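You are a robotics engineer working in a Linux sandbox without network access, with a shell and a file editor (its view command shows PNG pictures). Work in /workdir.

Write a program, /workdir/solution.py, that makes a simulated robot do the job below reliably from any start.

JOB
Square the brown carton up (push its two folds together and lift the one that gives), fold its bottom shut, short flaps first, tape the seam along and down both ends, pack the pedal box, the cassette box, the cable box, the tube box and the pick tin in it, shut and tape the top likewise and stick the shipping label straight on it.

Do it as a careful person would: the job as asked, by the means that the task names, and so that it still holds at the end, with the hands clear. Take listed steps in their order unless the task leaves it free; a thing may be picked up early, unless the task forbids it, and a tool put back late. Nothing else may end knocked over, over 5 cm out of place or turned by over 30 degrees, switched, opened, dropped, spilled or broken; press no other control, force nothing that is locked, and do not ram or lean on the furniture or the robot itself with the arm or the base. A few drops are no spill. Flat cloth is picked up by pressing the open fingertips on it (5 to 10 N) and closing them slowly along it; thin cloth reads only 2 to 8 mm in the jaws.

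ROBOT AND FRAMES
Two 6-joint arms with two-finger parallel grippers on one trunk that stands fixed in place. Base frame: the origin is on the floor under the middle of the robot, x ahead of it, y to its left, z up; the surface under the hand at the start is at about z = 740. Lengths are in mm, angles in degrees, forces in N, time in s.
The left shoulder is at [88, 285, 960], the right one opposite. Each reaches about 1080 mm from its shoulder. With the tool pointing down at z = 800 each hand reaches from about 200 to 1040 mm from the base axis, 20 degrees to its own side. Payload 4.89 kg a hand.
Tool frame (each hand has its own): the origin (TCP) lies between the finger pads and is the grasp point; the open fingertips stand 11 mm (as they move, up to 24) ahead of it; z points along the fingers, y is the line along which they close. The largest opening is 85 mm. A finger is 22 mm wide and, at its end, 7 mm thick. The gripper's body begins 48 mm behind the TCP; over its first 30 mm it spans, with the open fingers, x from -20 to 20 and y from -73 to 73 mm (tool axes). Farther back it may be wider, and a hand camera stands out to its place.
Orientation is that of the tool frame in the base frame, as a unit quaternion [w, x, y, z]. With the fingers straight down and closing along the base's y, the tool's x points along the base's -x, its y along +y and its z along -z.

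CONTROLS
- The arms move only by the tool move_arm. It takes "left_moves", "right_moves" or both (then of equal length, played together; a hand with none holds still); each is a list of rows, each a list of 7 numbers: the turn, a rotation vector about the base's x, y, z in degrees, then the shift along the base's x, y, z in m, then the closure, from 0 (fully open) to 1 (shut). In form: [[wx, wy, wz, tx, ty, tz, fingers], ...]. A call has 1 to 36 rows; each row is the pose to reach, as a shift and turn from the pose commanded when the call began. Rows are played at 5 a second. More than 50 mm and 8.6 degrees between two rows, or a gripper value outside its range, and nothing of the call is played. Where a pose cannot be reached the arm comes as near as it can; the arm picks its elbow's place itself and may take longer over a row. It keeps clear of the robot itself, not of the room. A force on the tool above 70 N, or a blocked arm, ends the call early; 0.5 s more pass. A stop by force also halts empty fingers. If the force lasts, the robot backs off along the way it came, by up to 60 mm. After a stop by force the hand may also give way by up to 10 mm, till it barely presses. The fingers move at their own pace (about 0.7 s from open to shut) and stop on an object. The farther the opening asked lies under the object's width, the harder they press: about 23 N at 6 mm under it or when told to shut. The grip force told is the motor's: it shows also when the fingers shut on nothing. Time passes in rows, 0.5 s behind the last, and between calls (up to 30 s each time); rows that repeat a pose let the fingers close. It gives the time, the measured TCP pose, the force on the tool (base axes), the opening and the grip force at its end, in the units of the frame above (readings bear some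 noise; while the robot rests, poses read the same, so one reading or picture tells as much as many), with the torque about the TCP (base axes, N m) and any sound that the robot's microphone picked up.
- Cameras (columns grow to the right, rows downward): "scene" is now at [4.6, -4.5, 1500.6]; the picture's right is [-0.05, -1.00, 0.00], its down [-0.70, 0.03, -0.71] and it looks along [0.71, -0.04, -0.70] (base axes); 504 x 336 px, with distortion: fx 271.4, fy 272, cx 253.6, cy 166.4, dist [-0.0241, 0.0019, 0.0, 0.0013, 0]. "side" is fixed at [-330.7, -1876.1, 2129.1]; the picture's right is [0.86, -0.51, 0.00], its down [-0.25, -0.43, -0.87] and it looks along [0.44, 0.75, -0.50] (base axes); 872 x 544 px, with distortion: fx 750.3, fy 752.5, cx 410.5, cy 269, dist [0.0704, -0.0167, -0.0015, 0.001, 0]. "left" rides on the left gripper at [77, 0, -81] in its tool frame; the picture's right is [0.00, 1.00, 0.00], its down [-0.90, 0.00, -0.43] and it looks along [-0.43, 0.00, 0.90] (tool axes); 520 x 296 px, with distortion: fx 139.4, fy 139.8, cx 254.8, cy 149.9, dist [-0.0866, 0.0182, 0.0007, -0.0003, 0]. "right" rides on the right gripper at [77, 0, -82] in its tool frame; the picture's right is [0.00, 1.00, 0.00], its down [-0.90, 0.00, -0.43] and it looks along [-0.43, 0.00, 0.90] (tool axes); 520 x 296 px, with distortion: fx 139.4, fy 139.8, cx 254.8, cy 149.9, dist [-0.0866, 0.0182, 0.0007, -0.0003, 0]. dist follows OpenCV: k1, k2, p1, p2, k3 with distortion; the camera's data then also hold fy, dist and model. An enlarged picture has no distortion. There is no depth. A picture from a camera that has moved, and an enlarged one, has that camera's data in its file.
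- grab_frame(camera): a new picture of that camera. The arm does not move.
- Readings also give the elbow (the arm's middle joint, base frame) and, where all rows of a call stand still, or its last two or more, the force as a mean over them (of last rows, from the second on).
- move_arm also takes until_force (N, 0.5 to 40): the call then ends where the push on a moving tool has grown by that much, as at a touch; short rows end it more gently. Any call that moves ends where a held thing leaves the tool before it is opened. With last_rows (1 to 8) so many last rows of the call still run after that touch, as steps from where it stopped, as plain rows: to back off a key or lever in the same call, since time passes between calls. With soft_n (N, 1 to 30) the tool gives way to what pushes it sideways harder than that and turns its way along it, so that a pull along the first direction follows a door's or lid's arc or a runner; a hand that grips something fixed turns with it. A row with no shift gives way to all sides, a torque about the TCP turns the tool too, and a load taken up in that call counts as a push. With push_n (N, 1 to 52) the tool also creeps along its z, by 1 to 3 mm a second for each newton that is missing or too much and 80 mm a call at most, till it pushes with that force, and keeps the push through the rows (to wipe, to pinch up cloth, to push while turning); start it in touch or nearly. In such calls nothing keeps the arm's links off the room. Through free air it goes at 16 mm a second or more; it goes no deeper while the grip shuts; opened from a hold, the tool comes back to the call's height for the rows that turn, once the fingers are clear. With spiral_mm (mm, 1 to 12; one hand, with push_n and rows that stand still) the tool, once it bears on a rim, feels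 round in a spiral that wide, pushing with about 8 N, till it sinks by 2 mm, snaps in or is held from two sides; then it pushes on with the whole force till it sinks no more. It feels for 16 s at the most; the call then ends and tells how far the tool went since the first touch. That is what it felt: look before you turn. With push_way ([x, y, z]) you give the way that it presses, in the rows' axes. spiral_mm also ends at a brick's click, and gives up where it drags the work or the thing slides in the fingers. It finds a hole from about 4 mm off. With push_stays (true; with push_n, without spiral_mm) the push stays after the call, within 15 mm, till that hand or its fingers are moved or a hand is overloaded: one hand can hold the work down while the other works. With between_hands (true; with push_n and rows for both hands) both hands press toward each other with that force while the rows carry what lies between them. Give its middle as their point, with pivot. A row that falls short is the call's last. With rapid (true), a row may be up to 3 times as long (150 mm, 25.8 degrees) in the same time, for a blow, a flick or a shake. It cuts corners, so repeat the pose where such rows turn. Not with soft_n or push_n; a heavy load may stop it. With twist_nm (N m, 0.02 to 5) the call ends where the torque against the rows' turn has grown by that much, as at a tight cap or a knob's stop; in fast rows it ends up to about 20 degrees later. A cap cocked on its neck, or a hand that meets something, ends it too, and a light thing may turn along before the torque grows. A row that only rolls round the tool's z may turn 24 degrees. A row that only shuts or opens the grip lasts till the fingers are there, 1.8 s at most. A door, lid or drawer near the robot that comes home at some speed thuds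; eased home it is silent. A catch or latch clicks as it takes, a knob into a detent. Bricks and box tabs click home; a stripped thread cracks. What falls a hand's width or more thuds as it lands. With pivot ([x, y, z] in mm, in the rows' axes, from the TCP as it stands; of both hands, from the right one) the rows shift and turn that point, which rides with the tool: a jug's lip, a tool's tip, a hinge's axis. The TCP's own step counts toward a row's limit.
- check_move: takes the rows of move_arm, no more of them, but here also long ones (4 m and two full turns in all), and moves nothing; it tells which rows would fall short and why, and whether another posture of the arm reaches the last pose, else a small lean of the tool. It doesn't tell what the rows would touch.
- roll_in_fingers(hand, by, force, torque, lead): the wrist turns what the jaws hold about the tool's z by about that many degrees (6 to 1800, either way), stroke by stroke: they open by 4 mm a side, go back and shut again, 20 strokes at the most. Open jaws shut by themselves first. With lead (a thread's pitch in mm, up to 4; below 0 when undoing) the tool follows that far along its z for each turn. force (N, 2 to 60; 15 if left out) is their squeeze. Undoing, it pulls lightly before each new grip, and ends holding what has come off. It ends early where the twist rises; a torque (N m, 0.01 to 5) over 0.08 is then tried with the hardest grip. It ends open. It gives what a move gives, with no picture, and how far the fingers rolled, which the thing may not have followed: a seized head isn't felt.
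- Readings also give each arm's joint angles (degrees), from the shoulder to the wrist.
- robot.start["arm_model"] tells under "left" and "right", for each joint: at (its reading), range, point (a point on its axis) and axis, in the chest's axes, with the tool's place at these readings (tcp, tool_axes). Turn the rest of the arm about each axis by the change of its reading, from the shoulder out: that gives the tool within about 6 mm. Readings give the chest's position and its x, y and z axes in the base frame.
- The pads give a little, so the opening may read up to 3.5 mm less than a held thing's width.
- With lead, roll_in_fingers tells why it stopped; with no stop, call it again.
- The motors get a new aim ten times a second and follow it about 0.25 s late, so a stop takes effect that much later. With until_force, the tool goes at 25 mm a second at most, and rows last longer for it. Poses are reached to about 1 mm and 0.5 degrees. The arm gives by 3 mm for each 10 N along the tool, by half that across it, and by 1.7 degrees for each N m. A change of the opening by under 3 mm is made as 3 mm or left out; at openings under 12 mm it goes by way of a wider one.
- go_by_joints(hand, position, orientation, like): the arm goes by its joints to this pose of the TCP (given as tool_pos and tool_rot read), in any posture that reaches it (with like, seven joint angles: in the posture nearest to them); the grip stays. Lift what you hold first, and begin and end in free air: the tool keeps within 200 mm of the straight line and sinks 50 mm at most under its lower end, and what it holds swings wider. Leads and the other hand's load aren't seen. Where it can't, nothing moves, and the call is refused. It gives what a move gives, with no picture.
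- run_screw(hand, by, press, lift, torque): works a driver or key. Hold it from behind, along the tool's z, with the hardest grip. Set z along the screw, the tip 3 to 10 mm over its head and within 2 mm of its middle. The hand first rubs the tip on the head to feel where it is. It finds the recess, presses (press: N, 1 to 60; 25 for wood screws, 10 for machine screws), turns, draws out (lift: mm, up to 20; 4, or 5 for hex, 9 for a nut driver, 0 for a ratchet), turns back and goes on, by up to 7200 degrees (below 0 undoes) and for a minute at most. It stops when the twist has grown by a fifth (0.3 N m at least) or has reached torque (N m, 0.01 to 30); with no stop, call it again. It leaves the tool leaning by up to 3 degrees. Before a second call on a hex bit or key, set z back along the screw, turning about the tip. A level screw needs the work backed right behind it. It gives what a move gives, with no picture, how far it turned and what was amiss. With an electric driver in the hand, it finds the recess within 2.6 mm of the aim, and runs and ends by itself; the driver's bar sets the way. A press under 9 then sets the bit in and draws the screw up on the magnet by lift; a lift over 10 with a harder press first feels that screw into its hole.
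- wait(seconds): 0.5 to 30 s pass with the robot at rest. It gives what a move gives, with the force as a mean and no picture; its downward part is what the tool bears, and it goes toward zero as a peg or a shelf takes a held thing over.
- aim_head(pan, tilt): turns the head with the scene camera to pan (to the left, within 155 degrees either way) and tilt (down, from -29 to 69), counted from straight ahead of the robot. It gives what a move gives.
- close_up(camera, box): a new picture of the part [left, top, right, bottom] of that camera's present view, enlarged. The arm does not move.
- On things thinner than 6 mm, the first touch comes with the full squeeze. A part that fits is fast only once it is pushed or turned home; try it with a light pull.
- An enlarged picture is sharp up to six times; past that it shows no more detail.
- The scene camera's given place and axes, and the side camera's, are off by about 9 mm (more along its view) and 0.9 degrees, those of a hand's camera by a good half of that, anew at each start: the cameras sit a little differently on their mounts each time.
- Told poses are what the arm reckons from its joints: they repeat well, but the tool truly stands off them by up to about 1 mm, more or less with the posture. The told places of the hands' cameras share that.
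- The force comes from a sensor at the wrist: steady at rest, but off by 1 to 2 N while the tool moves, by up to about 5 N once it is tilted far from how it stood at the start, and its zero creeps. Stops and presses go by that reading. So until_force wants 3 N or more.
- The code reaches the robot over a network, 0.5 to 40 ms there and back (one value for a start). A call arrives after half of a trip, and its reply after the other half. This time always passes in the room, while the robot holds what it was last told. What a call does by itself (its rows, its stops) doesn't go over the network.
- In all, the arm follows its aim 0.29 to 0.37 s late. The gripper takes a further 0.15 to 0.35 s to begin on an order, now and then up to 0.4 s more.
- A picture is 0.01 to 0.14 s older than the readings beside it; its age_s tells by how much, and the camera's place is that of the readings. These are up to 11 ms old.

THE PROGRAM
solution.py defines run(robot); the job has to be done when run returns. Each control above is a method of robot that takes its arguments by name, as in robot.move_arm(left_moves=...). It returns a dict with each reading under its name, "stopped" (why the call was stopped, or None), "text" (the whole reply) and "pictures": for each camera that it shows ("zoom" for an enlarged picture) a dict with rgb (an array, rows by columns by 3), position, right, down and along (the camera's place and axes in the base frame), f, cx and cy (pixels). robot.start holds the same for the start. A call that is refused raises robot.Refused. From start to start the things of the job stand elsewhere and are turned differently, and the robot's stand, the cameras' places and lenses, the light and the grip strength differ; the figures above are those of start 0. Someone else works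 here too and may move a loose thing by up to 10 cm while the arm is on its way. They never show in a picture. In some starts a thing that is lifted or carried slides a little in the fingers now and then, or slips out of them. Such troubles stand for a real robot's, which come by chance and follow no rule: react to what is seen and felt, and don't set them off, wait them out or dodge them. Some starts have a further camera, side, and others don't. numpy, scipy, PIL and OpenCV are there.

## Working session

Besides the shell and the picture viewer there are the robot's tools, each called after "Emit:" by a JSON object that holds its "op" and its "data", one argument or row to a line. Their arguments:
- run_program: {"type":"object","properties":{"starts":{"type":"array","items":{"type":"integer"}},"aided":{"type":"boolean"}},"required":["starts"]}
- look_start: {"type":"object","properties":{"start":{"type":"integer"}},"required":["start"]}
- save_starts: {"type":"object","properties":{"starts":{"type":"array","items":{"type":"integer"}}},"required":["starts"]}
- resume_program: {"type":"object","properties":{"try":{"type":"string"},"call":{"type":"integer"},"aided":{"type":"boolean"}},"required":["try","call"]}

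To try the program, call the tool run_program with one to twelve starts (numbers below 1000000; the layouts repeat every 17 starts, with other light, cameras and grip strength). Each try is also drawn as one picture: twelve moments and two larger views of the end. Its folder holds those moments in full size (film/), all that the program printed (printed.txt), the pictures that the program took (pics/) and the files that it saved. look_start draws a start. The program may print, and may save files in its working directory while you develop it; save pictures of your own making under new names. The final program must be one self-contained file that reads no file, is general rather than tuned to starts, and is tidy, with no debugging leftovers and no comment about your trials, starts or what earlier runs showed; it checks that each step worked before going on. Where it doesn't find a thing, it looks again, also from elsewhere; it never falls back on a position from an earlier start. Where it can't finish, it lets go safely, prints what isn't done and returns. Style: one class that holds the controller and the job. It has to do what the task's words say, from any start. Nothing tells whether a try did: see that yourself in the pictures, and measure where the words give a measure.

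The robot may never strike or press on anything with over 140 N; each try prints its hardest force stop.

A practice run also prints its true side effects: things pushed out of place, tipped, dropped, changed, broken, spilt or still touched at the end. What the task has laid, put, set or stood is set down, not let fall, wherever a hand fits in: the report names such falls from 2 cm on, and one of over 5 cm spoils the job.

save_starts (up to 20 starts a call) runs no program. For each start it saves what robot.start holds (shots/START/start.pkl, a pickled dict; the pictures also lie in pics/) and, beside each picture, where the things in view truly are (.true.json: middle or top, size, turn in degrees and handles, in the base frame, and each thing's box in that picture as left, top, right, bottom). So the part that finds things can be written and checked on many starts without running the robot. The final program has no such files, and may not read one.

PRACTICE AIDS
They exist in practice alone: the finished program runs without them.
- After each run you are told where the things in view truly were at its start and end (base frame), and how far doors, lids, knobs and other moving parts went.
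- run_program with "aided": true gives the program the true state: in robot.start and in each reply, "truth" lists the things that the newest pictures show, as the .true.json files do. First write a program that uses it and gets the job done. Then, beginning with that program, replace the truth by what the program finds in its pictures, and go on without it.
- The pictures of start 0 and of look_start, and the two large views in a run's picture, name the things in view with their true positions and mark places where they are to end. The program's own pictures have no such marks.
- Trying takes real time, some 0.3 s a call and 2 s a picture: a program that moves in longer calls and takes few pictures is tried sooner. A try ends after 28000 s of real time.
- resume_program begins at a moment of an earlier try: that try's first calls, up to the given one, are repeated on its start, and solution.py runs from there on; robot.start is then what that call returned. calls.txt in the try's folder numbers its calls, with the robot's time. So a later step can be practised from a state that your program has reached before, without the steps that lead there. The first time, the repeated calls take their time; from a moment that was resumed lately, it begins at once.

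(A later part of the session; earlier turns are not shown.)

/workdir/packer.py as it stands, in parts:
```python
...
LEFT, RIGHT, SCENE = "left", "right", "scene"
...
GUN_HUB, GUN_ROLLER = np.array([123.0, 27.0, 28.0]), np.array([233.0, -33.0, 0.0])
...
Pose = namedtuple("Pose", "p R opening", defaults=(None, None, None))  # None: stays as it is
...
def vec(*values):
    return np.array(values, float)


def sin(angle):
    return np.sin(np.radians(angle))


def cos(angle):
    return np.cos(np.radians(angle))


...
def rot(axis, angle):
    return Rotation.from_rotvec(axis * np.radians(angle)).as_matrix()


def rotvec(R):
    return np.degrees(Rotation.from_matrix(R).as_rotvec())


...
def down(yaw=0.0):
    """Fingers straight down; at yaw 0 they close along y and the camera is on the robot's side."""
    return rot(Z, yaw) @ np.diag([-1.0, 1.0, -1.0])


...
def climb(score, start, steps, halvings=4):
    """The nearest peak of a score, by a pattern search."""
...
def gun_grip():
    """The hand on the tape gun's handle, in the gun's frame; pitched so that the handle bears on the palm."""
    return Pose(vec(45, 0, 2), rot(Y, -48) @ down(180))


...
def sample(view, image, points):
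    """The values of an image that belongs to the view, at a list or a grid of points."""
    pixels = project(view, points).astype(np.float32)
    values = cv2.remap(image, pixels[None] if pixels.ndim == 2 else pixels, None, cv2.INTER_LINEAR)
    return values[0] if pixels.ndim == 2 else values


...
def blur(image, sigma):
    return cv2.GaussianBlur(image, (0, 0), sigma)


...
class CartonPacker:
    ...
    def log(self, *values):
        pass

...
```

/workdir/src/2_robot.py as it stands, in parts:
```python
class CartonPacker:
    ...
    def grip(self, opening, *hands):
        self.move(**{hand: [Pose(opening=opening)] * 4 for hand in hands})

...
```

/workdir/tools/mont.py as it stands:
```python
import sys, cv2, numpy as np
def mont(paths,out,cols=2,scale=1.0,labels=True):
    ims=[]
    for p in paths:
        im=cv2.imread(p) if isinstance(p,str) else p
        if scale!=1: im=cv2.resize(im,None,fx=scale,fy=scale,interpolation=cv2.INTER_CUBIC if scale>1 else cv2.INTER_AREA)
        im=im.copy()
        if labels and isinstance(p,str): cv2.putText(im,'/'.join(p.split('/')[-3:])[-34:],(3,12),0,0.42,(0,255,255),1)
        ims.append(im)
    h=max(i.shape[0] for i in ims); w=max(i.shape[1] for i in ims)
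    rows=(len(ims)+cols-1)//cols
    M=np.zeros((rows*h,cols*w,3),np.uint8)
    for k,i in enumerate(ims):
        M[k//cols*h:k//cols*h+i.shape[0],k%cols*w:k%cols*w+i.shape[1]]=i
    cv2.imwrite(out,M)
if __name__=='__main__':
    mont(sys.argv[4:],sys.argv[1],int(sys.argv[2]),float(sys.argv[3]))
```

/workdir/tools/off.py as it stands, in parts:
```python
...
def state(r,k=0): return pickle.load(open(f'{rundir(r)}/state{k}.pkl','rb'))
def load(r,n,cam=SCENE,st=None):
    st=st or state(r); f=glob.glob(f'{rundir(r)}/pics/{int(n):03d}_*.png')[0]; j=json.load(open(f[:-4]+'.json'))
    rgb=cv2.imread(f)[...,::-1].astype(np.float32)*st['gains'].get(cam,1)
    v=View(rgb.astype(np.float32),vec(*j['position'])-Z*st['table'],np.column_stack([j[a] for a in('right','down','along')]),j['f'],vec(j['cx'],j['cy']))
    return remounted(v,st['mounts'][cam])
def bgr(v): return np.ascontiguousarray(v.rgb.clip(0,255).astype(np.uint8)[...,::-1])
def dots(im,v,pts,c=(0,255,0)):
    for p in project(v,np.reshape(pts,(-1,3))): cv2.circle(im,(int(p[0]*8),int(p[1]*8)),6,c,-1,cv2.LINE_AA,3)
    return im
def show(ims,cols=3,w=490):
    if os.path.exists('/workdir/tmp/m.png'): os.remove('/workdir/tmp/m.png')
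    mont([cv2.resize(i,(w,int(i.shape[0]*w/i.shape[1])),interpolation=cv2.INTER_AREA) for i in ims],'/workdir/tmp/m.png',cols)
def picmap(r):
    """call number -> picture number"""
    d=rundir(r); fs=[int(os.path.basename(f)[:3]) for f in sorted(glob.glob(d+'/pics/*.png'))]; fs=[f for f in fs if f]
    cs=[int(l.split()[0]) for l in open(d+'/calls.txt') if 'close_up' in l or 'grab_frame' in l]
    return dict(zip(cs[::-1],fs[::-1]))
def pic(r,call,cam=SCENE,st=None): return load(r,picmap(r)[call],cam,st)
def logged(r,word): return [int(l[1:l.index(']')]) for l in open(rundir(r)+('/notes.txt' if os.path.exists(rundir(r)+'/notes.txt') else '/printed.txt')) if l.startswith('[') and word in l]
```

Emit:
{"op": "run_program", "data": {
  "starts": [40,43,48],
  "aided": true
}}

```text
start 40: the program ran to its end; ended at 480 s after 406 calls; force stops 0; side effects: wj pedal was dropped, not set down; pedal box was let fall 21 cm into its place; picture: runs/066_start40/film.png
truly, at the start (base frame, mm): brown carton middle [644.0, 69.0, 742.0], turned -71.0 degrees; pedal box middle [823.0, 439.0, 764.0], turned -84.0 degrees; brown carton inside top [602.0, 55.0, 818.0], turned -71.0 degrees; cassette box middle [733.0, 435.0, 780.0], turned -89.0 degrees; cable box middle [637.0, 440.0, 759.0], turned -83.0 degrees; tube box middle [798.0, 326.0, 762.0], turned 1.0 degrees; pick tin middle [658.0, 326.0, 755.0], turned 7.0 degrees; shipping label middle [697.0, -521.0, 815.0], turned -63.0 degrees; white order tray middle [730.0, 395.0, 746.0], turned -87.0 degrees; brown carton back bottom flap middle [608.0, -102.0, 751.0], turned to 0.0 degrees (shut 90.0, open 0.0); brown carton back wall middle [692.0, -73.0, 751.0], turned to 178.0 degrees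 (shut 90.0, open 0.0); brown carton front bottom flap middle [560.0, 40.0, 742.0], turned to 0.0 degrees (shut 90.0, open 0.0); red tape gun middle [682.0, -308.0, 769.0], turned 7.0 degrees; brown carton left bottom flap middle [552.0, 75.0, 748.0], turned to 0.0 degrees (shut 90.0, open 0.0); brown carton back top flap middle [776.0, -45.0, 751.0], turned to 0.0 degrees (shut 90.0, open 0.0); brown carton left top flap middle [713.0, 129.0, 748.0], turned to 0.0 degrees (shut 90.0, open 0.0)
truly, at the end (base frame, mm): brown carton middle [754.0, 39.0, 794.0], turned -43.0 degrees; pedal box middle [679.0, -9.0, 767.0], turned -110.0 degrees; brown carton inside top [702.0, -17.0, 749.0], turned -43.0 degrees; cassette box middle [733.0, 435.0, 780.0], turned -89.0 degrees; cable box middle [637.0, 440.0, 759.0], turned -83.0 degrees; tube box middle [798.0, 326.0, 762.0], turned 1.0 degrees; pick tin middle [658.0, 326.0, 755.0], turned 7.0 degrees; shipping label middle [697.0, -521.0, 815.0], turned -63.0 degrees; label feeder middle [699.0, -520.0, 777.0], turned -63.0 degrees; white order tray middle [730.0, 395.0, 746.0], turned -87.0 degrees; red band t-shirt middle [1092.0, 402.0, 784.0], its own corners (two of the hem, then the upper outer ends) [[998.0, 394.0, 743.0], [1102.0, 421.0, 742.0], [1011.0, 274.0, 752.0], [1023.0, 462.0, 741.0]], the middle of its top edge [1202.0, 370.0, 745.0], 12% lying open; red tape gun middle [681.0, -308.0, 769.0], turned 7.0 degrees
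truly, parts that move: brown carton back bottom flap turns from 90 (shut) to 0 (open) degrees: 0 at the start, 0 to 90.3 on the way, 90.1 at the end; brown carton back wall turns from 90 (shut) to 0 (open) degrees: 178 at the start, 88 to 178 on the way, 92.4 at the end; brown carton front bottom flap turns from 90 (shut) to 0 (open) degrees: 0 at the start, -0.2 to 90.3 on the way, 89.3 at the end; brown carton left bottom flap turns from 90 (shut) to 0 (open) degrees: 0 at the start, 0 to 98.4 on the way, 89.8 at the end; brown carton back top flap turns from 90 (shut) to 0 (open) degrees: 0 at the start, -38.2 to 2 on the way, -33.2 at the end; brown carton left top flap turns from 90 (shut) to 0 (open) degrees: 0 at the start, 0 to 0 on the way, 0 at the end; brown carton left wall turns from 90 (shut) to 0 (open) degrees: 2 at the start, 2 to 92 on the way, 87.6 at the end; brown carton front top flap turns from 90 (shut) to 0 (open) degrees: 0 at the start, 0 to 4.6 on the way, 0.1 at the end
dal box
[290] t=421 MISS pedal box
[291] t=421 MISS pedal box
[292] t=421 MISS pedal box
[293] t=421 MISS pedal box
[294] t=421 MISS pedal box
[295] t=421 MISS pedal box
[297] t=421 MISS pedal box (681,-480,4.5) 0.67
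[299] t=421 MISS pedal box (682,-478,1.2) 0.67
[300] t=421 MISS pedal box
[302] t=421 MISS pedal box (684,-480,2.2) 0.66
[304] t=421 MISS pedal box (682,-480,4.1) 0.67
[306] t=421 MISS pedal box (681,-482,7.8) 0.66
[310] t=427 MISS pedal box
[314] t=431 MISS pedal box
[318] t=434 MISS pedal box
[322] t=437 MISS pedal box
Trying again: the pedal box is nowhere to be seen.
[327] t=443 MISS pedal box
[328] t=443 MISS pedal box
[329] t=443 MISS pedal box
[330] t=443 MISS pedal box
[331] t=443 MISS pedal box
[332] t=443 MISS pedal box
[333] t=443 MISS pedal box
[334] t=443 MISS pedal box
[335] t=443 MISS pedal box
[336] t=443 MISS pedal box
[337] t=443 MISS pedal box
[339] t=443 MISS pedal box (685,-486,9.9) 0.66
[341] t=443 MISS pedal box (684,-481,1.6) 0.66
[342] t=443 MISS pedal box
[344] t=443 MISS pedal box (683,-477,0.3) 0.66
[346] t=443 MISS pedal box (684,-479,2.8) 0.66
[348] t=443 MISS pedal box (684,-478,-0.1) 0.66
[352] t=448 MISS pedal box
[356] t=452 MISS pedal box
[360] t=455 MISS pedal box
[364] t=459 MISS pedal box
Trying again: the pedal box is nowhere to be seen.
[369] t=464 MISS pedal box
[370] t=464 MISS pedal box
[371] t=464 MISS pedal box
[372] t=464 MISS pedal box
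[373] t=464 MISS pedal box
[374] t=464 MISS pedal box
[375] t=464 MISS pedal box
[376] t=464 MISS pedal box
[377] t=464 MISS pedal box
[378] t=464 MISS pedal box
[379] t=464 MISS pedal box
[381] t=464 MISS pedal box (681,-480,5.4) 0.66
[383] t=464 MISS pedal box (684,-486,10.8) 0.66
[384] t=464 MISS pedal box
[386] t=464 MISS pedal box (683,-479,1.4) 0.66
[388] t=464 MISS pedal box (683,-478,3.6) 0.67
[390] t=464 MISS pedal box (680,-477,1.9) 0.66
[394] t=469 MISS pedal box
[398] t=473 MISS pedal box
[402] t=477 MISS pedal box
[406] t=480 MISS pedal box
[406] t=480 FAILED 5 pack_item, item, tries=5)
    ~~~~~~~~~~~~^^^^^^^^^^^^^^^^^^^^^^^^^^^^^^^
  File "/workdir/packer.py", line 764, in attempt
    return step(*arguments)
  File "/workdir/packer.py", line 1424, in pack_item
    self.pick(item)
    ~~~~~~~~~^^^^^^
  File "/workdir/packer.py", line 1385, in pick
    self.find(item.name)
    ~~~~~~~~~^^^^^^^^^^^
  File "/workdir/packer.py", line 811, in find
    raise RuntimeError(f"the {name} is nowhere to be seen")
RuntimeError: the pedal box is nowhere to be seen

start 43: the program ran to its end; ended at 357 s after 208 calls; force stops 0; side effects: wj carton back bottom is still touched; wj carton front bottom is still touched; wj gun is still touched; picture: runs/066_start43/film.png
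truly, at the start (base frame, mm): brown carton middle [781.0, 174.0, 742.0], turned -97.0 degrees; pedal box middle [681.0, 445.0, 764.0], turned 91.0 degrees; brown carton inside top [737.0, 179.0, 818.0], turned -97.0 degrees; cassette box middle [771.0, 442.0, 780.0], turned 86.0 degrees; cable box middle [865.0, 428.0, 759.0], turned 92.0 degrees; tube box middle [715.0, 556.0, 762.0], turned 176.0 degrees; pick tin middle [855.0, 543.0, 755.0], turned -178.0 degrees; shipping label middle [838.0, -374.0, 815.0], turned -67.0 degrees; brown carton back bottom flap middle [674.0, 36.0, 751.0], turned to 0.0 degrees (shut 90.0, open 0.0); brown carton back wall middle [762.0, 25.0, 751.0], turned to 178.0 degrees (shut 90.0, open 0.0); red tape gun middle [786.0, -184.0, 769.0], turned -6.0 degrees; white order tray middle [777.0, 481.0, 746.0], turned 88.0 degrees; brown carton back top flap middle [851.0, 14.0, 751.0], turned to 0.0 degrees (shut 90.0, open 0.0); brown carton front bottom flap middle [693.0, 185.0, 742.0], turned to 0.0 degrees (shut 90.0, open 0.0); brown carton left bottom flap middle [701.0, 219.0, 748.0], turned to 0.0 degrees (shut 90.0, open 0.0); brown carton left wall middle [785.0, 208.0, 748.0], turned to 2.0 degrees (shut 90.0, open 0.0)
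truly, at the end (base frame, mm): brown carton middle [672.0, -37.0, 866.0], turned -40.0 degrees; pedal box middle [681.0, 445.0, 764.0], turned 91.0 degrees; brown carton inside top [721.0, 22.0, 911.0], turned -40.0 degrees; cassette box middle [771.0, 442.0, 780.0], turned 86.0 degrees; cable box middle [865.0, 428.0, 759.0], turned 92.0 degrees; tube box middle [715.0, 556.0, 762.0], turned 176.0 degrees; pick tin middle [855.0, 543.0, 755.0], turned -178.0 degrees; shipping label middle [838.0, -374.0, 815.0], turned -67.0 degrees; brown carton left bottom flap middle [666.0, 66.0, 913.0], turned to 90.0 degrees (shut 90.0, open 0.0); brown carton back bottom flap middle [751.0, 48.0, 917.0], turned to 90.3 degrees (shut 90.0, open 0.0); brown carton front bottom flap middle [696.0, -8.0, 917.0], turned to 90.3 degrees (shut 90.0, open 0.0); red tape gun middle [898.0, -132.0, 1095.0], turned 138.0 degrees; brown carton left wall middle [638.0, 92.0, 866.0], turned to 87.6 degrees (shut 90.0, open 0.0); brown carton back wall middle [775.0, 77.0, 866.0], turned to 92.4 degrees (shut 90.0, open 0.0); brown carton right bottom flap middle [781.0, -26.0, 913.0], turned to 90.0 degrees (shut 90.0, open 0.0); brown carton right wall middle [809.0, -52.0, 866.0], turned to 87.6 degrees (shut 90.0, open 0.0)
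truly, parts that move: brown carton back bottom flap turns from 90 (shut) to 0 (open) degrees: 0 at the start, 0 to 90.3 on the way, 90.3 at the end; brown carton back wall turns from 90 (shut) to 0 (open) degrees: 178 at the start, 88.8 to 178 on the way, 92.4 at the end; brown carton back top flap turns from 90 (shut) to 0 (open) degrees: 0 at the start, -0.8 to 1.2 on the way, 0.1 at the end; brown carton front bottom flap turns from 90 (shut) to 0 (open) degrees: 0 at the start, -0.4 to 90.3 on the way, 90.3 at the end; brown carton left bottom flap turns from 90 (shut) to 0 (open) degrees: 0 at the start, 0 to 98.1 on the way, 90 at the end; brown carton left wall turns from 90 (shut) to 0 (open) degrees: 2 at the start, 2 to 91.2 on the way, 87.6 at the end; brown carton left top flap turns from 90 (shut) to 0 (open) degrees: 0 at the start, 0 to 0 on the way, 0 at the end; brown carton front top flap turns from 90 (shut) to 0 (open) degrees: 0 at the start, 0 to 4.1 on the way, 3.9 at the end
[86] STOP stopped in row 2 (left hand): the held thing left the tool; the commanded pose is now the measured one
[100] SHORT ['right hand out of reach, approached as far as the arm can: row 18 (row 18: joint 3 at its end (1 is at the shoulder); short by 10.0 mm and 2.0 degrees)']
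Trying again: the tape gun has slid in the fingers.
Trying again: the tape gun has slid in the fingers.
Trying again: the tape gun has slid in the fingers.
[208] t=357 FAILED 3 
  File "/workdir/packer.py", line 1369, in tape
    self.attempt(self.lay_strip, tries=4, hands=[RIGHT])
    ~~~~~~~~~~~~^^^^^^^^^^^^^^^^^^^^^^^^^^^^^^^^^^^^^^^^
  File "/workdir/packer.py", line 764, in attempt
    return step(*arguments)
  File "/workdir/packer.py", line 1355, in lay_strip
    self.run_tape()
    ~~~~~~~~~~~~~^^
  File "/workdir/packer.py", line 1289, in run_tape
    raise RuntimeError("the tape gun has slid in the fingers")
RuntimeError: the tape gun has slid in the fingers

start 48: the program ran to its end; ended at 437 s after 259 calls; force stops 1, the hardest at 70 N; side effects: none; picture: runs/066_start48/film.png
truly, at the start (base frame, mm): brown carton middle [774.0, 104.0, 742.0], turned 81.0 degrees; pedal box middle [793.0, 567.0, 764.0], turned -84.0 degrees; brown carton inside top [818.0, 97.0, 818.0], turned 81.0 degrees; cassette box middle [703.0, 563.0, 780.0], turned -89.0 degrees; cable box middle [608.0, 568.0, 759.0], turned -83.0 degrees; tube box middle [769.0, 454.0, 762.0], turned 1.0 degrees; pick tin middle [628.0, 454.0, 755.0], turned 7.0 degrees; shipping label middle [747.0, -445.0, 815.0], turned -78.0 degrees; brown carton left top flap middle [684.0, 82.0, 748.0], turned to 0.0 degrees (shut 90.0, open 0.0); brown carton front top flap middle [686.0, 117.0, 742.0], turned to 0.0 degrees (shut 90.0, open 0.0); brown carton left wall middle [768.0, 69.0, 748.0], turned to 2.0 degrees (shut 90.0, open 0.0); red tape gun middle [721.0, -242.0, 769.0], turned 2.0 degrees; brown carton left bottom flap middle [852.0, 56.0, 748.0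], turned to 0.0 degrees (shut 90.0, open 0.0); brown carton back top flap middle [709.0, 266.0, 751.0], turned to 0.0 degrees (shut 90.0, open 0.0)
truly, at the end (base frame, mm): brown carton middle [784.0, -49.0, 866.0], turned 6.0 degrees; pedal box middle [793.0, 567.0, 764.0], turned -84.0 degrees; brown carton inside top [776.0, 28.0, 911.0], turned 6.0 degrees; cassette box middle [703.0, 563.0, 780.0], turned -89.0 degrees; cable box middle [608.0, 568.0, 759.0], turned -83.0 degrees; tube box middle [769.0, 454.0, 762.0], turned 1.0 degrees; pick tin middle [628.0, 454.0, 755.0], turned 7.0 degrees; shipping label middle [747.0, -445.0, 815.0], turned -78.0 degrees; brown carton front bottom flap middle [781.0, -19.0, 941.0], turned to 52.0 degrees (shut 90.0, open 0.0); brown carton back bottom flap middle [772.0, 74.0, 941.0], turned to 52.0 degrees (shut 90.0, open 0.0); red tape gun middle [723.0, -252.0, 789.0], turned 130.0 degrees; brown carton left bottom flap middle [703.0, 21.0, 915.0], turned to 87.1 degrees (shut 90.0, open 0.0); brown carton back wall middle [769.0, 104.0, 866.0], turned to 90.1 degrees (shut 90.0, open 0.0); brown carton left wall middle [665.0, 17.0, 866.0], turned to 89.9 degrees (shut 90.0, open 0.0); brown carton right bottom flap middle [850.0, 35.0, 915.0], turned to 87.1 degrees (shut 90.0, open 0.0); brown carton front top flap middle [784.0, -49.0, 778.0], turned to -0.3 degrees (shut 90.0, open 0.0)
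truly, parts that move: brown carton left top flap turns from 90 (shut) to 0 (open) degrees: 0 at the start, 0 to 0.3 on the way, 0.2 at the end; brown carton front top flap turns from 90 (shut) to 0 (open) degrees: 0 at the start, -0.3 to 3.9 on the way, -0.3 at the end; brown carton left wall turns from 90 (shut) to 0 (open) degrees: 2 at the start, 2 to 92.5 on the way, 89.9 at the end; brown carton left bottom flap turns from 90 (shut) to 0 (open) degrees: 0 at the start, 0 to 98.6 on the way, 87.1 at the end; brown carton back top flap turns from 90 (shut) to 0 (open) degrees: 0 at the start, -7.3 to 3.6 on the way, -1.3 at the end; brown carton right top flap turns from 90 (shut) to 0 (open) degrees: -0 at the start, -0.2 to -0 on the way, -0.1 at the end; brown carton back wall turns from 90 (shut) to 0 (open) degrees: 178 at the start, 87.5 to 178 on the way, 90.1 at the end; brown carton back bottom flap turns from 90 (shut) to 0 (open) degrees: 0 at the start, 0 to 90.3 on the way, 52 at the end
[180] STOP stopped in row 2 (left hand): the held thing left the tool; the commanded pose is now the measured one
[180] t=287 SLIP (tape gun) ([489.9 160.9 274.8]) since 52.2
Trying again: the tape does not cover the seam and both ends.
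[202] STOP stopped in row 12 (left hand): the held thing left the tool; the commanded pose is now the measured one
Trying again: the tape does not tear off.
[245] STOP stopped in row 10 (left hand): the held thing left the tool; the commanded pose is now the measured one
[245] t=402 SLIP (tape gun) ([ 653.5 -150.4  347.4]) since 58.2
[247] STOP stopped in row 23 (right hand): the force on the tool passed its limit at 70 N (the readings are from after the stop); the commanded pose is now the m
[253] SHORT ['right hand out of reach, approached as far as the arm can: row 13 (row 13: joint 3 at its end (1 is at the shoulder); short by 32.0 mm and 8.0 degrees)']
Trying again: the left arm does not reach.
[254] SHORT ['right hand out of reach, approached as far as the arm can: row 1 (row 1: joint 3 at its end (1 is at the shoulder); short by 32.0 mm and 0.0 degrees)']
[259] SHORT ['right hand out of reach, approached as far as the arm can: row 13 (row 13: joint 3 at its end (1 is at the shoulder); short by 32.0 mm and 8.0 degrees)']
[259] t=437 FAILED 3                                              ~~~~~~~~~^
        **{hand: [holding(hand, beside(seen, 130))] for hand in SIDE}), LEFT, RIGHT)
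        ^^^^^^^^^^^^^^^^^^^^^^^^^^^^^^^^^^^^^^^^^^^^^^^^^^^^^^^^^^^^^^
  File "/workdir/packer.py", line 662, in move
    stopped = self.send({hand: path[first:first + 36] for hand, path in paths.items()}, guard)
  File "/workdir/packer.py", line 692, in send
    raise RuntimeError(f"the {hand} arm does not reach")
RuntimeError: the left arm does not reach
```

```bash
cd /workdir; head -8 runs/066_start40/printed.txt | cut -c1-200; grep -v -E "glance (pedal|cassette|cable|tube|pick|label|flat)" runs/066_start40/notes.txt | cut -c1-150 | head -70
```

```text
[58] t=38 MISS flat carton (667,-1,20.0) 0.28
[163] STOP stopped in row 2 (left hand): the held thing left the tool; the commanded pose is now the measured one
[163] t=251 SLIP (tape gun) ([498.9 141.4 280.2]) since 55.4
[238] STOP stopped in row 17 (left hand): the held thing left the tool; the commanded pose is now the measured one
[238] t=391 heard: thud
[238] t=391 SLIP (pedal box) ([719.5  11.9 275.7]) since 6.5
Trying again: the pedal box slipped out of the fingers.
[243] t=399 MISS pedal box
[6] t=4 glance tape gun (561,-327,5.9) 0.91
[42] t=19 mounts [ -4.6 -10.9  10.8   0.4   0.4  -1.    4.6   3.2 -15.6  -0.2  -0.2  -0.3  -1.7  -0.6  -1.7   0.   -0.    0.2]
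[45] t=19 glance tape gun (594,-335,6.5) 0.90
[51] t=34 DONE 0 look the table over real 45 (wall 2.0)
[53] t=34 glance tape gun (594,-335,6.7) 0.90
[70] t=55 flat err (-0.5,-0.1,0.3)
[78] t=75 square [ 5.6 -0.8  0. ] 4.0 0.89 8.7
[87] t=94 seize 10.2
[95] t=106 glance carton (709,-14,49.0) 0.70
[95] t=106 DONE 1 square the carton up real 127 (wall 90.4)
[96] t=106 glance carton (709,-14,48.7) 0.70
[98] t=115 glance carton (709,-14,48.9) 0.70
[102] t=122 glance carton (708,-12,50.6) 0.70
[102] t=122 creased ([0.7 2.  0. ] 1.88)
[103] t=122 glance carton (708,-12,50.6) 0.74
[107] t=135 glance carton (711,-16,49.2) 0.72
[107] t=135 short flaps ([-0. -3.  0.] 0.56)
[108] t=135 glance carton (711,-16,49.3) 0.71
[118] t=162 glance carton (707,-17,52.6) 0.69
[119] t=162 glance carton (706,-16,52.9) 0.70
[119] t=162 held 14.6 -1.10 ([-3.7  0.8  0. ] 4.2)
[119] t=162 DONE 2 fold the bottom shut real 203 (wall 87.5)
[120] t=162 glance tape gun (594,-335,6.7) 0.90
[122] t=171 glance tape gun (594,-335,7.1) 0.82
[128] t=184 glance tape gun (595,-282,-10.8) 0.87
[130] t=189 glance tape gun (595,-281,-9.8) 0.79
[138] t=204 gun grip [45.  0.  2.] 0.00
[141] t=208 far wall [ 0.3  5.6 -1. ] 5.6
[147] t=216 top [ 0.2  0.  -6.5] [49.4  0.   2. ]
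[148] t=221 mid [-0.   0.9 -8.9]
[151] t=230 side hold [  1.9  -0.4 -25.9]
[152] t=235 end [ 1.6 -0.4 -7.6]
[157] t=243 near wall [-0.5 -6.7 -0.1] 0.38
[158] t=245 down [-0.1 -7.3 -0.4]
[161] t=248 heard: snap
[161] t=248 cut 44 [-1.6 -5.3  1.1]
[167] t=255 gun grip [45.  0.  2.] 0.00
[173] t=276 glance carton (708,-11,52.7) 0.75
[178] t=284 tape (1.00 1.00 1.00)
[179] t=284 glance tape gun (594,-282,-11.0) 0.87
[181] t=287 glance tape gun (594,-282,-10.5) 0.78
[187] t=300 glance tape gun (593,-335,7.0) 0.91
[187] t=300 DONE 3 tape the bottom real 379 (wall 87.5)
[188] t=300 glance carton (708,-11,52.7) 0.75
[190] t=308 glance carton (704,-8,52.6) 0.51
[193] t=313 seize 10.4
[201] t=327 seize 9.5
[209] t=338 seize 7.4
[217] t=351 glance carton (705,-15,48.5) 0.91
[217] t=351 DONE 4 turn the carton upright real 431 (wall 87.6)
[218] t=351 glance carton (705,-15,48.2) 0.88
[220] t=356 glance carton (704,-15,48.2) 0.91
[222] t=360 pinched 3.6 3.6
[229] t=376 glance carton (704,-15,47.8) 0.91
[242] t=399 glance carton (707,-19,47.0) 0.89
[284] t=421 glance carton (707,-19,47.0) 0.88
[326] t=443 glance carton (707,-18,46.8) 0.89
[368] t=464 glance carton (707,-19,47.1) 0.89
```

View /workdir/runs/066_start48/film.png

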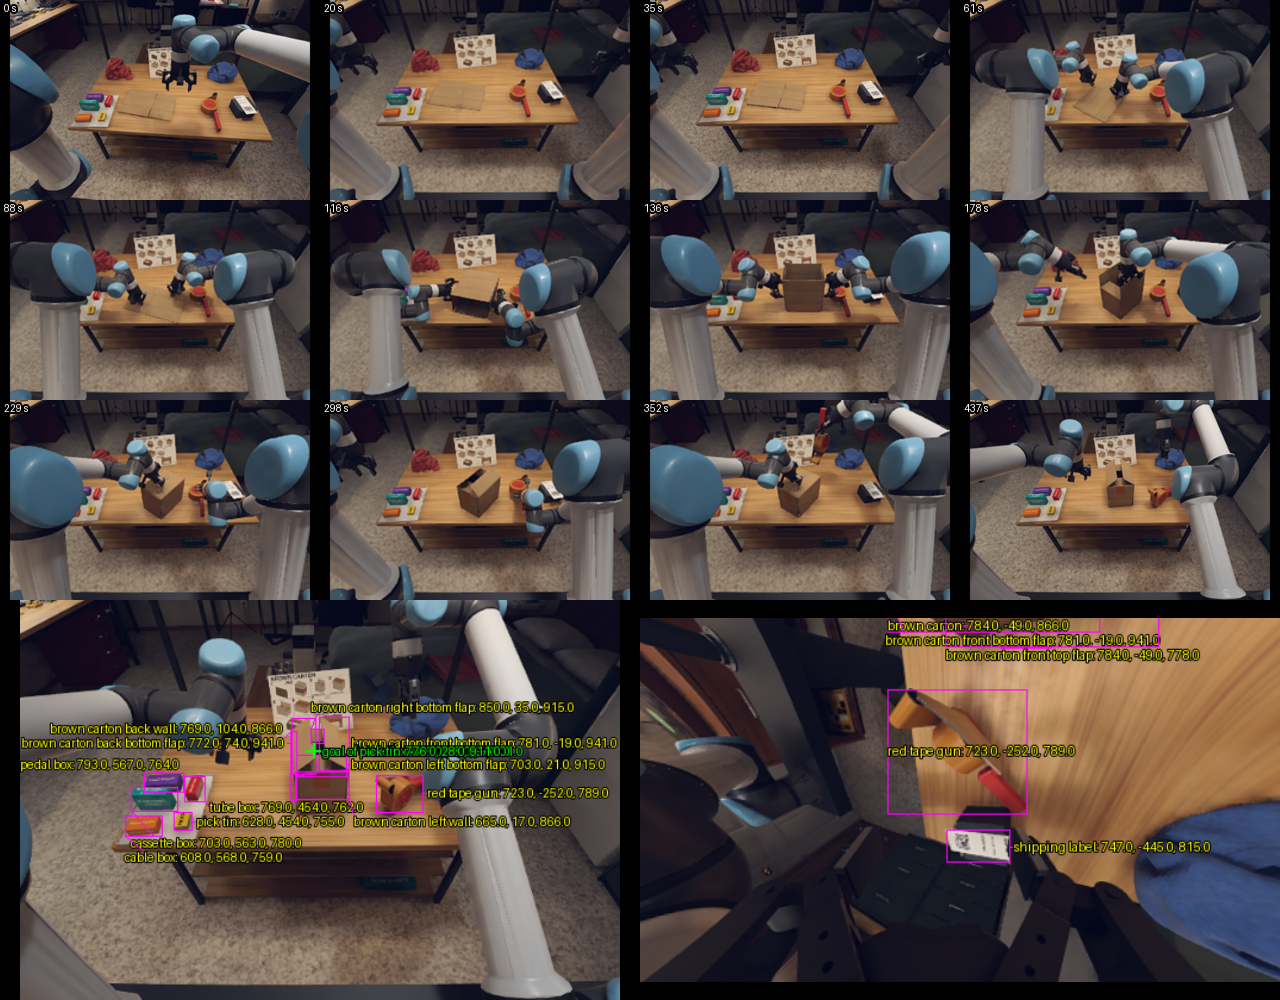

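```bash
cd /workdir && grep -v -E "glance (pedal|cassette|cable|tube|pick|label|flat|tape)" runs/066_start48/notes.txt | cut -c1-130 | sed -n '8,60p'; echo; grep -v -E "glance (pedal|cassette|cable|tube|pick|label|flat|tape)" runs/066_start43/notes.txt | cut -c1-130 | sed -n '8,30p'
cat > tmp/h.py <<'E'
import sys; sys.path.insert(0,'tools')
from off import *
ims=[]
for r in ('066_start48','066_start43'):
    for c in logged(r,'gun grip')[:3]: ims.append(bgr(pic(r,c,RIGHT)))
show(ims,3,490)
E
python3 tmp/h.py
```

```text
[116] t=149 glance carton (700,5,49.4) 0.67
[118] t=158 glance carton (700,5,49.4) 0.68
[122] t=165 glance carton (700,5,50.5) 0.72
[122] t=165 creased ([0. 0. 0.] 1.12)
[123] t=165 glance carton (701,5,50.6) 0.74
[127] t=178 glance carton (701,5,50.7) 0.78
[127] t=178 short flaps ([ 0.5 -0.6  0. ] 1.31)
[128] t=178 glance carton (701,5,50.8) 0.79
[138] t=202 glance carton (702,0,51.1) 0.67
[139] t=202 glance carton (702,0,50.7) 0.67
[139] t=202 held 13.5 -1.10 ([-2.6 -3.5  0. ] 1.31)
[139] t=202 DONE 2 fold the bottom shut real 236 (wall 88.3)
[158] t=244 gun grip [58.6  0.  10.2] 7.5
[161] t=248 far wall [-0.1  4.9 -0.7] 9.9
[166] t=256 top [ 0.8  0.5 -6.8] [56.7  0.  10.2]
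[167] t=260 mid [-0.2  1.2 -8.8]
[170] t=267 side hold [  2.5   1.  -25. ]
[171] t=273 end [-0.4  7.5  4. ]
[174] t=279 near wall [-0.9 -5.7  0.1] 10.2
[175] t=281 down [-0.6 -5.1 -0.5]
[178] t=284 heard: snap
[178] t=284 cut 44 [-1.5 -4.5  0.1]
[184] t=291 gun grip [45.  0.  2.] 0.00
[190] t=312 glance carton (712,24,54.2) 0.79
[195] t=318 tape (1.00 1.00 0.00)
[199] t=322 glance carton (712,24,54.2) 0.80
[201] t=326 glance carton (712,24,54.2) 0.82
[205] t=332 glance carton (713,24,54.1) 0.79
[206] t=332 glance carton (713,24,54.1) 0.80
[206] t=332 held 13.2 -1.10 ([-0.4 -1.2  0. ] -0.12)
[217] t=352 gun grip [51.3  0.  13.2] 10.0
[221] t=357 far wall [0.2 7.2 0. ] 9.9
[225] t=363 top [-0.   0.2 -7.8] [50.3  0.  13.2]
[226] t=368 mid [ 0.3  1.2 -7.9]
[228] t=374 side hold [  2.3   0.7 -23.6]
[229] t=379 end [-0.5  0.4 -6.7]
[235] t=388 near wall [-0.7 -5.5 -0.4] -0.12
[236] t=390 down [ 0.6 -4.5 -0.7]
[245] t=402 heard: snap
[251] t=419 glance carton (778,9,84.6) 0.54
[252] t=419 glance carton (777,30,95.6) 0.80
[257] t=433 glance carton (777,30,95.6) 0.82
[258] t=433 glance carton (777,30,95.6) 0.82

[99] t=116 glance carton (725,27,49.8) 0.79
[101] t=121 glance carton (725,27,49.8) 0.77
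[105] t=127 glance carton (731,21,48.1) 0.76
[105] t=127 creased ([-0.6 -7.7  0. ] -1.75)
[106] t=127 glance carton (730,21,48.1) 0.75
[110] t=138 glance carton (726,20,45.5) 0.72
[110] t=138 short flaps ([-3.7  2.1  0. ] -2.6)
[111] t=138 glance carton (726,20,45.6) 0.71
[121] t=167 glance carton (728,17,48.8) 0.77
[122] t=167 glance carton (728,17,48.8) 0.77
[122] t=167 held 14.6 -1.00 ([-5.3 -0.7  0. ] 0.69)
[122] t=167 DONE 2 fold the bottom shut real 194 (wall 87.7)
[133] t=188 gun grip [50.1  0.  41.3] 31.8
[158] t=244 gun grip [53.3  0.  31.1] 28.0
[183] t=300 gun grip [52.4  0.  24. ] 25.5
[208] t=357 gun grip [54.  -0.  13.5] 19.8
```

View /workdir/tmp/m.png

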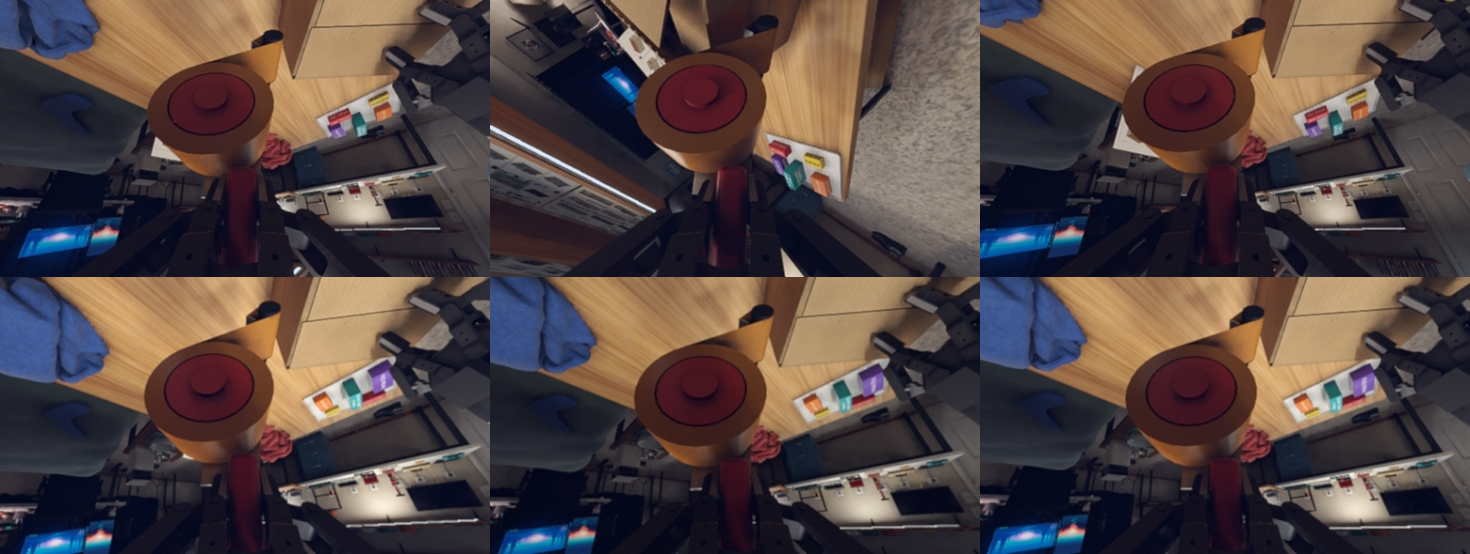

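```bash
cd /workdir && sed -n '232,242p' runs/066_start40/calls.txt | cut -c1-160; cat > tmp/h.py <<'E'
import sys; sys.path.insert(0,'tools')
from off import *
r='066_start40'; pm=picmap(r); print([c for c in sorted(pm) if 228<c<330 and c not in range(243,260)][:40])
ims=[bgr(pic(r,242))]
for c in (268,272,276,280):
    if c in pm: ims.append(bgr(pic(r,c,LEFT)))
ims.append(bgr(pic(r,381)))
show(ims,3,490)
E
python3 tmp/h.py
```

```text
232 379.4 s close_up
233 380.3 s move_arm
234 382.6 s move_arm
235 384.9 s move_arm
236 385.9 s move_arm
237 387.7 s move_arm
238 391.4 s move_arm
239 392.9 s move_arm
240 394.7 s move_arm
241 398.8 s move_arm
242 398.8 s close_up
[229, 230, 232, 242, 260, 261, 262, 263, 264, 267, 268, 271, 272, 275, 276, 279, 280, 284, 285, 286, 287, 288, 289, 290, 291, 292, 293, 294, 295, 296, 297, 298, 299, 300, 301, 302, 303, 304, 305, 306]
```

View /workdir/tmp/m.png

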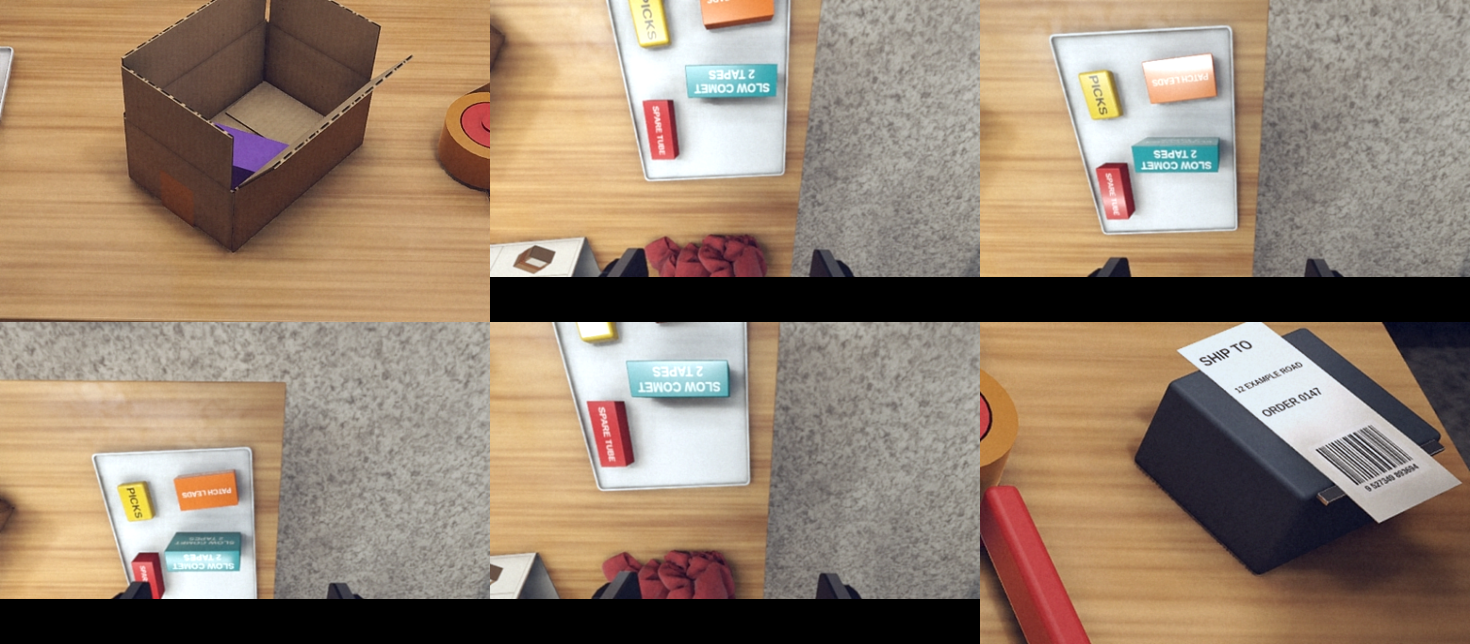

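```bash
cd /workdir
cat > tmp/h.py <<'E'
import sys; sys.path.insert(0,'tools')
from off import *
import time
H=[(h[0],h[1],h[2]) for h in pickle.load(open('runs/064_start42/held.pkl','rb'))[:9]]
S=pickle.load(open('shots/0/start.pkl','rb'))['pictures']['right']
for r in ('066_start48','066_start43','066_start40'):
    for c in logged(r,'gun grip'):
        v=pic(r,c,RIGHT); st=state(r); raw=load(r,picmap(r)[c],RIGHT,dict(st,mounts={RIGHT:np.zeros(6)}))
        T0=np.column_stack([S[a] for a in('right','down','along')]); R=raw.axes@T0.T@down(); p=raw.origin-R@down().T@(vec(*S['position'])-vec(608.1,-178.3,1058))
        H.append(((r,c),v,Pose(p,R)))
pickle.dump(H,open('tmp/held_all.pkl','wb'))
def fit(view,hand,grip,hub,radius,dbg=None):
    dark=cv2.morphologyEx(blur(np.log(view.rgb[...,0]+8),0.6),cv2.MORPH_BLACKHAT,np.ones((9,9))).clip(0,.4)
    ring=np.array([(radius*cos(a),radius*sin(a),0) for a in range(0,360,6)])
    def pts(state):
        return hand.p+(hub+vec(state[0],0,state[1])+ring@rot(Y,state[2]).T-grip.p)@(hand.R@grip.R.T).T
    soft=blur(dark,2.0); sharp=blur(dark,0.7)
    start=max(product(range(-30,31,3),range(-45,16,3),(0,10)),key=lambda s:sample(view,soft,pts(s)).mean())
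    s,top=climb(lambda s:sample(view,sharp,pts(s)).mean(),start,(2,2,2))
    if dbg is not None: dbg.append(dots(cv2.cvtColor((dark*600).astype(np.uint8),cv2.COLOR_GRAY2BGR),view,pts(s)[::3])[:200,130:390])
    return s,top,np.mean(sample(view,sharp,pts(s))>.08)
ims=[]
if __name__=='__main__':
  for tag,v,h in H:
    g=gun_grip()
    dark=cv2.morphologyEx(blur(np.log(v.rgb[...,0]+8),0.6),cv2.MORPH_BLACKHAT,np.ones((9,9))).clip(0,.4)
    t=time.time(); s,top,q=fit(v,h,g,GUN_HUB,35,ims); print(tag,s,round(top,3),round(q,2),round(time.time()-t,2))
  show(ims,7,210)
E
python3 tmp/h.py
```

```text
(0, 0, 48, 'table') [ 1.8  0.4 -1.1] 0.242 1.0 0.03
(0, 0, 48, 'lifted') [ 1.8  0.  -0.6] 0.242 1.0 0.03
(0, 0, 48, 'upright') [ 4.5 -1.2 -2. ] 0.213 0.88 0.03
(-15, 0, 48, 'table') [16.5  2.6 -0.9] 0.225 1.0 0.03
(-15, 0, 48, 'lifted') [17.5  0.6 -0.9] 0.211 1.0 0.03
(-15, 0, 48, 'upright') [20.  -0.4 -1.8] 0.205 0.92 0.03
(0, 6, 40, 'table') [ 0.   3.  -0.5] 0.161 0.52 0.03
(0, 6, 40, 'lifted') [ 0.6  4.4 -3.5] 0.181 0.6 0.03
(0, 6, 40, 'upright') [ 3.1 -6.  10.4] 0.158 0.5 0.03
('066_start48', 158) [ 1.4 -7.6  1. ] 0.276 1.0 0.03
('066_start48', 184) [ 3.  -3.9 -4.2] 0.24 0.83 0.03
('066_start48', 217) [ 1.1 -1.5 -1.4] 0.282 1.0 0.03
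('066_start43', 133) [3.  4.8 0.1] 0.315 1.0 0.03
('066_start43', 158) [ 0.4  3.8 -1.6] 0.28 1.0 0.03
('066_start43', 183) [ 1.8  2.  -2.1] 0.257 0.9 0.03
('066_start43', 208) [ 1.2  3.  -2.2] 0.259 0.9 0.03
('066_start40', 138) [ 1.2 -2.  -2.4] 0.241 0.87 0.03
('066_start40', 167) [ 2.1 -2.2 -2.8] 0.226 0.78 0.03
```

View /workdir/tmp/m.png

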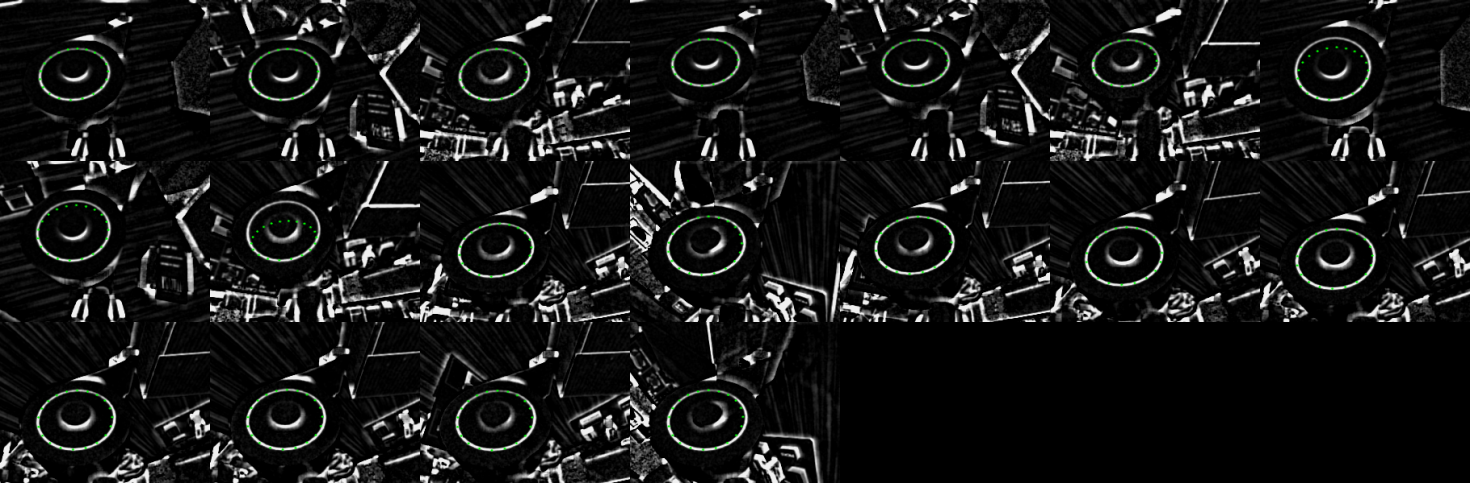

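```bash
cd /workdir && cat > tmp/h2.py <<'E'
import sys; sys.path.insert(0,'tools')
from off import *
import time
H=pickle.load(open('tmp/held_all.pkl','rb'))
def fit(view,hand,grip,hub,radius):
    dark=cv2.morphologyEx(blur(np.log(view.rgb[...,0]+8),0.6),cv2.MORPH_BLACKHAT,np.ones((9,9))).clip(0,.4)
    ring=np.array([(radius*cos(a),radius*sin(a),0) for a in range(0,360,6)])
    def pts(state):
        return hand.p+(hub+state[:3]+ring@rot(Y,state[3]).T-grip.p)@(hand.R@grip.R.T).T
    soft=blur(dark,2.5); sharp=blur(dark,0.8)
    starts=sorted((vec(x,0,z,0) for x,z in product(range(-30,31,3),range(-45,25,3))),key=lambda s:-sample(view,soft,pts(s)).mean())[:8]
    s,top=max((climb(lambda s:sample(view,sharp,pts(s)).mean(),start,(2,2,2,2)) for start in starts),key=lambda r:r[1])
    return s,top,np.mean(sample(view,sharp,pts(s))>.08)
for tag,v,h in H:
    t=time.time(); s,top,q=fit(v,h,gun_grip(),GUN_HUB,35); print(tag,s,round(top,3),round(q,2),round(time.time()-t,2))
g=Pose(vec(45,0,8),rot(Y,-40)@down(180)); G=gun_grip(); M=G.R@g.R.T
print('expected',G.p+M@(GUN_HUB-g.p)-GUN_HUB,rotvec(M))
E
python3 tmp/h2.py
```

```text
(0, 0, 48, 'table') [ 0.8 -0.9  1.5  0.1] 0.249 1.0 0.08
(0, 0, 48, 'lifted') [ 0.9 -0.8  1.   0.4] 0.245 1.0 0.08
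(0, 0, 48, 'upright') [ 2.  -2.   1.4  0.1] 0.254 1.0 0.06
(-15, 0, 48, 'table') [15.  -1.   3.8  0.1] 0.228 1.0 0.07
(-15, 0, 48, 'lifted') [15.1 -1.4  2.8  0.6] 0.222 1.0 0.07
(-15, 0, 48, 'upright') [17.  -2.   2.2  0.5] 0.235 1.0 0.07
(0, 6, 40, 'table') [-0.8 -1.   8.  -8.8] 0.291 1.0 0.08
(0, 6, 40, 'lifted') [ 0.2 -0.9  6.5 -7.2] 0.28 1.0 0.1
(0, 6, 40, 'upright') [ 1.4 -2.4  6.9 -6.5] 0.29 1.0 0.1
('066_start48', 158) [-0.1 -1.1 -6.   2.1] 0.301 1.0 0.08
('066_start48', 184) [ 0.2 -2.2 -0.9 -1.9] 0.305 1.0 0.07
('066_start48', 217) [-0.1 -1.2  0.   0. ] 0.313 1.0 0.07
('066_start43', 133) [3.  0.  4.8 0.1] 0.305 1.0 0.07
('066_start43', 158) [-1.9 -1.4  6.4  0.5] 0.319 1.0 0.07
('066_start43', 183) [-0.9 -1.8  5.1  0.2] 0.315 1.0 0.07
('066_start43', 208) [-1.  -1.8  6.   0.2] 0.321 1.0 0.07
('066_start40', 138) [-1.  -1.9  1.   0.4] 0.302 1.0 0.07
('066_start40', 167) [-1.6 -2.8  2.2  0.8] 0.308 1.0 0.06
expected [-3.5 -0.   4.7] [-0. -8.  0.]
```

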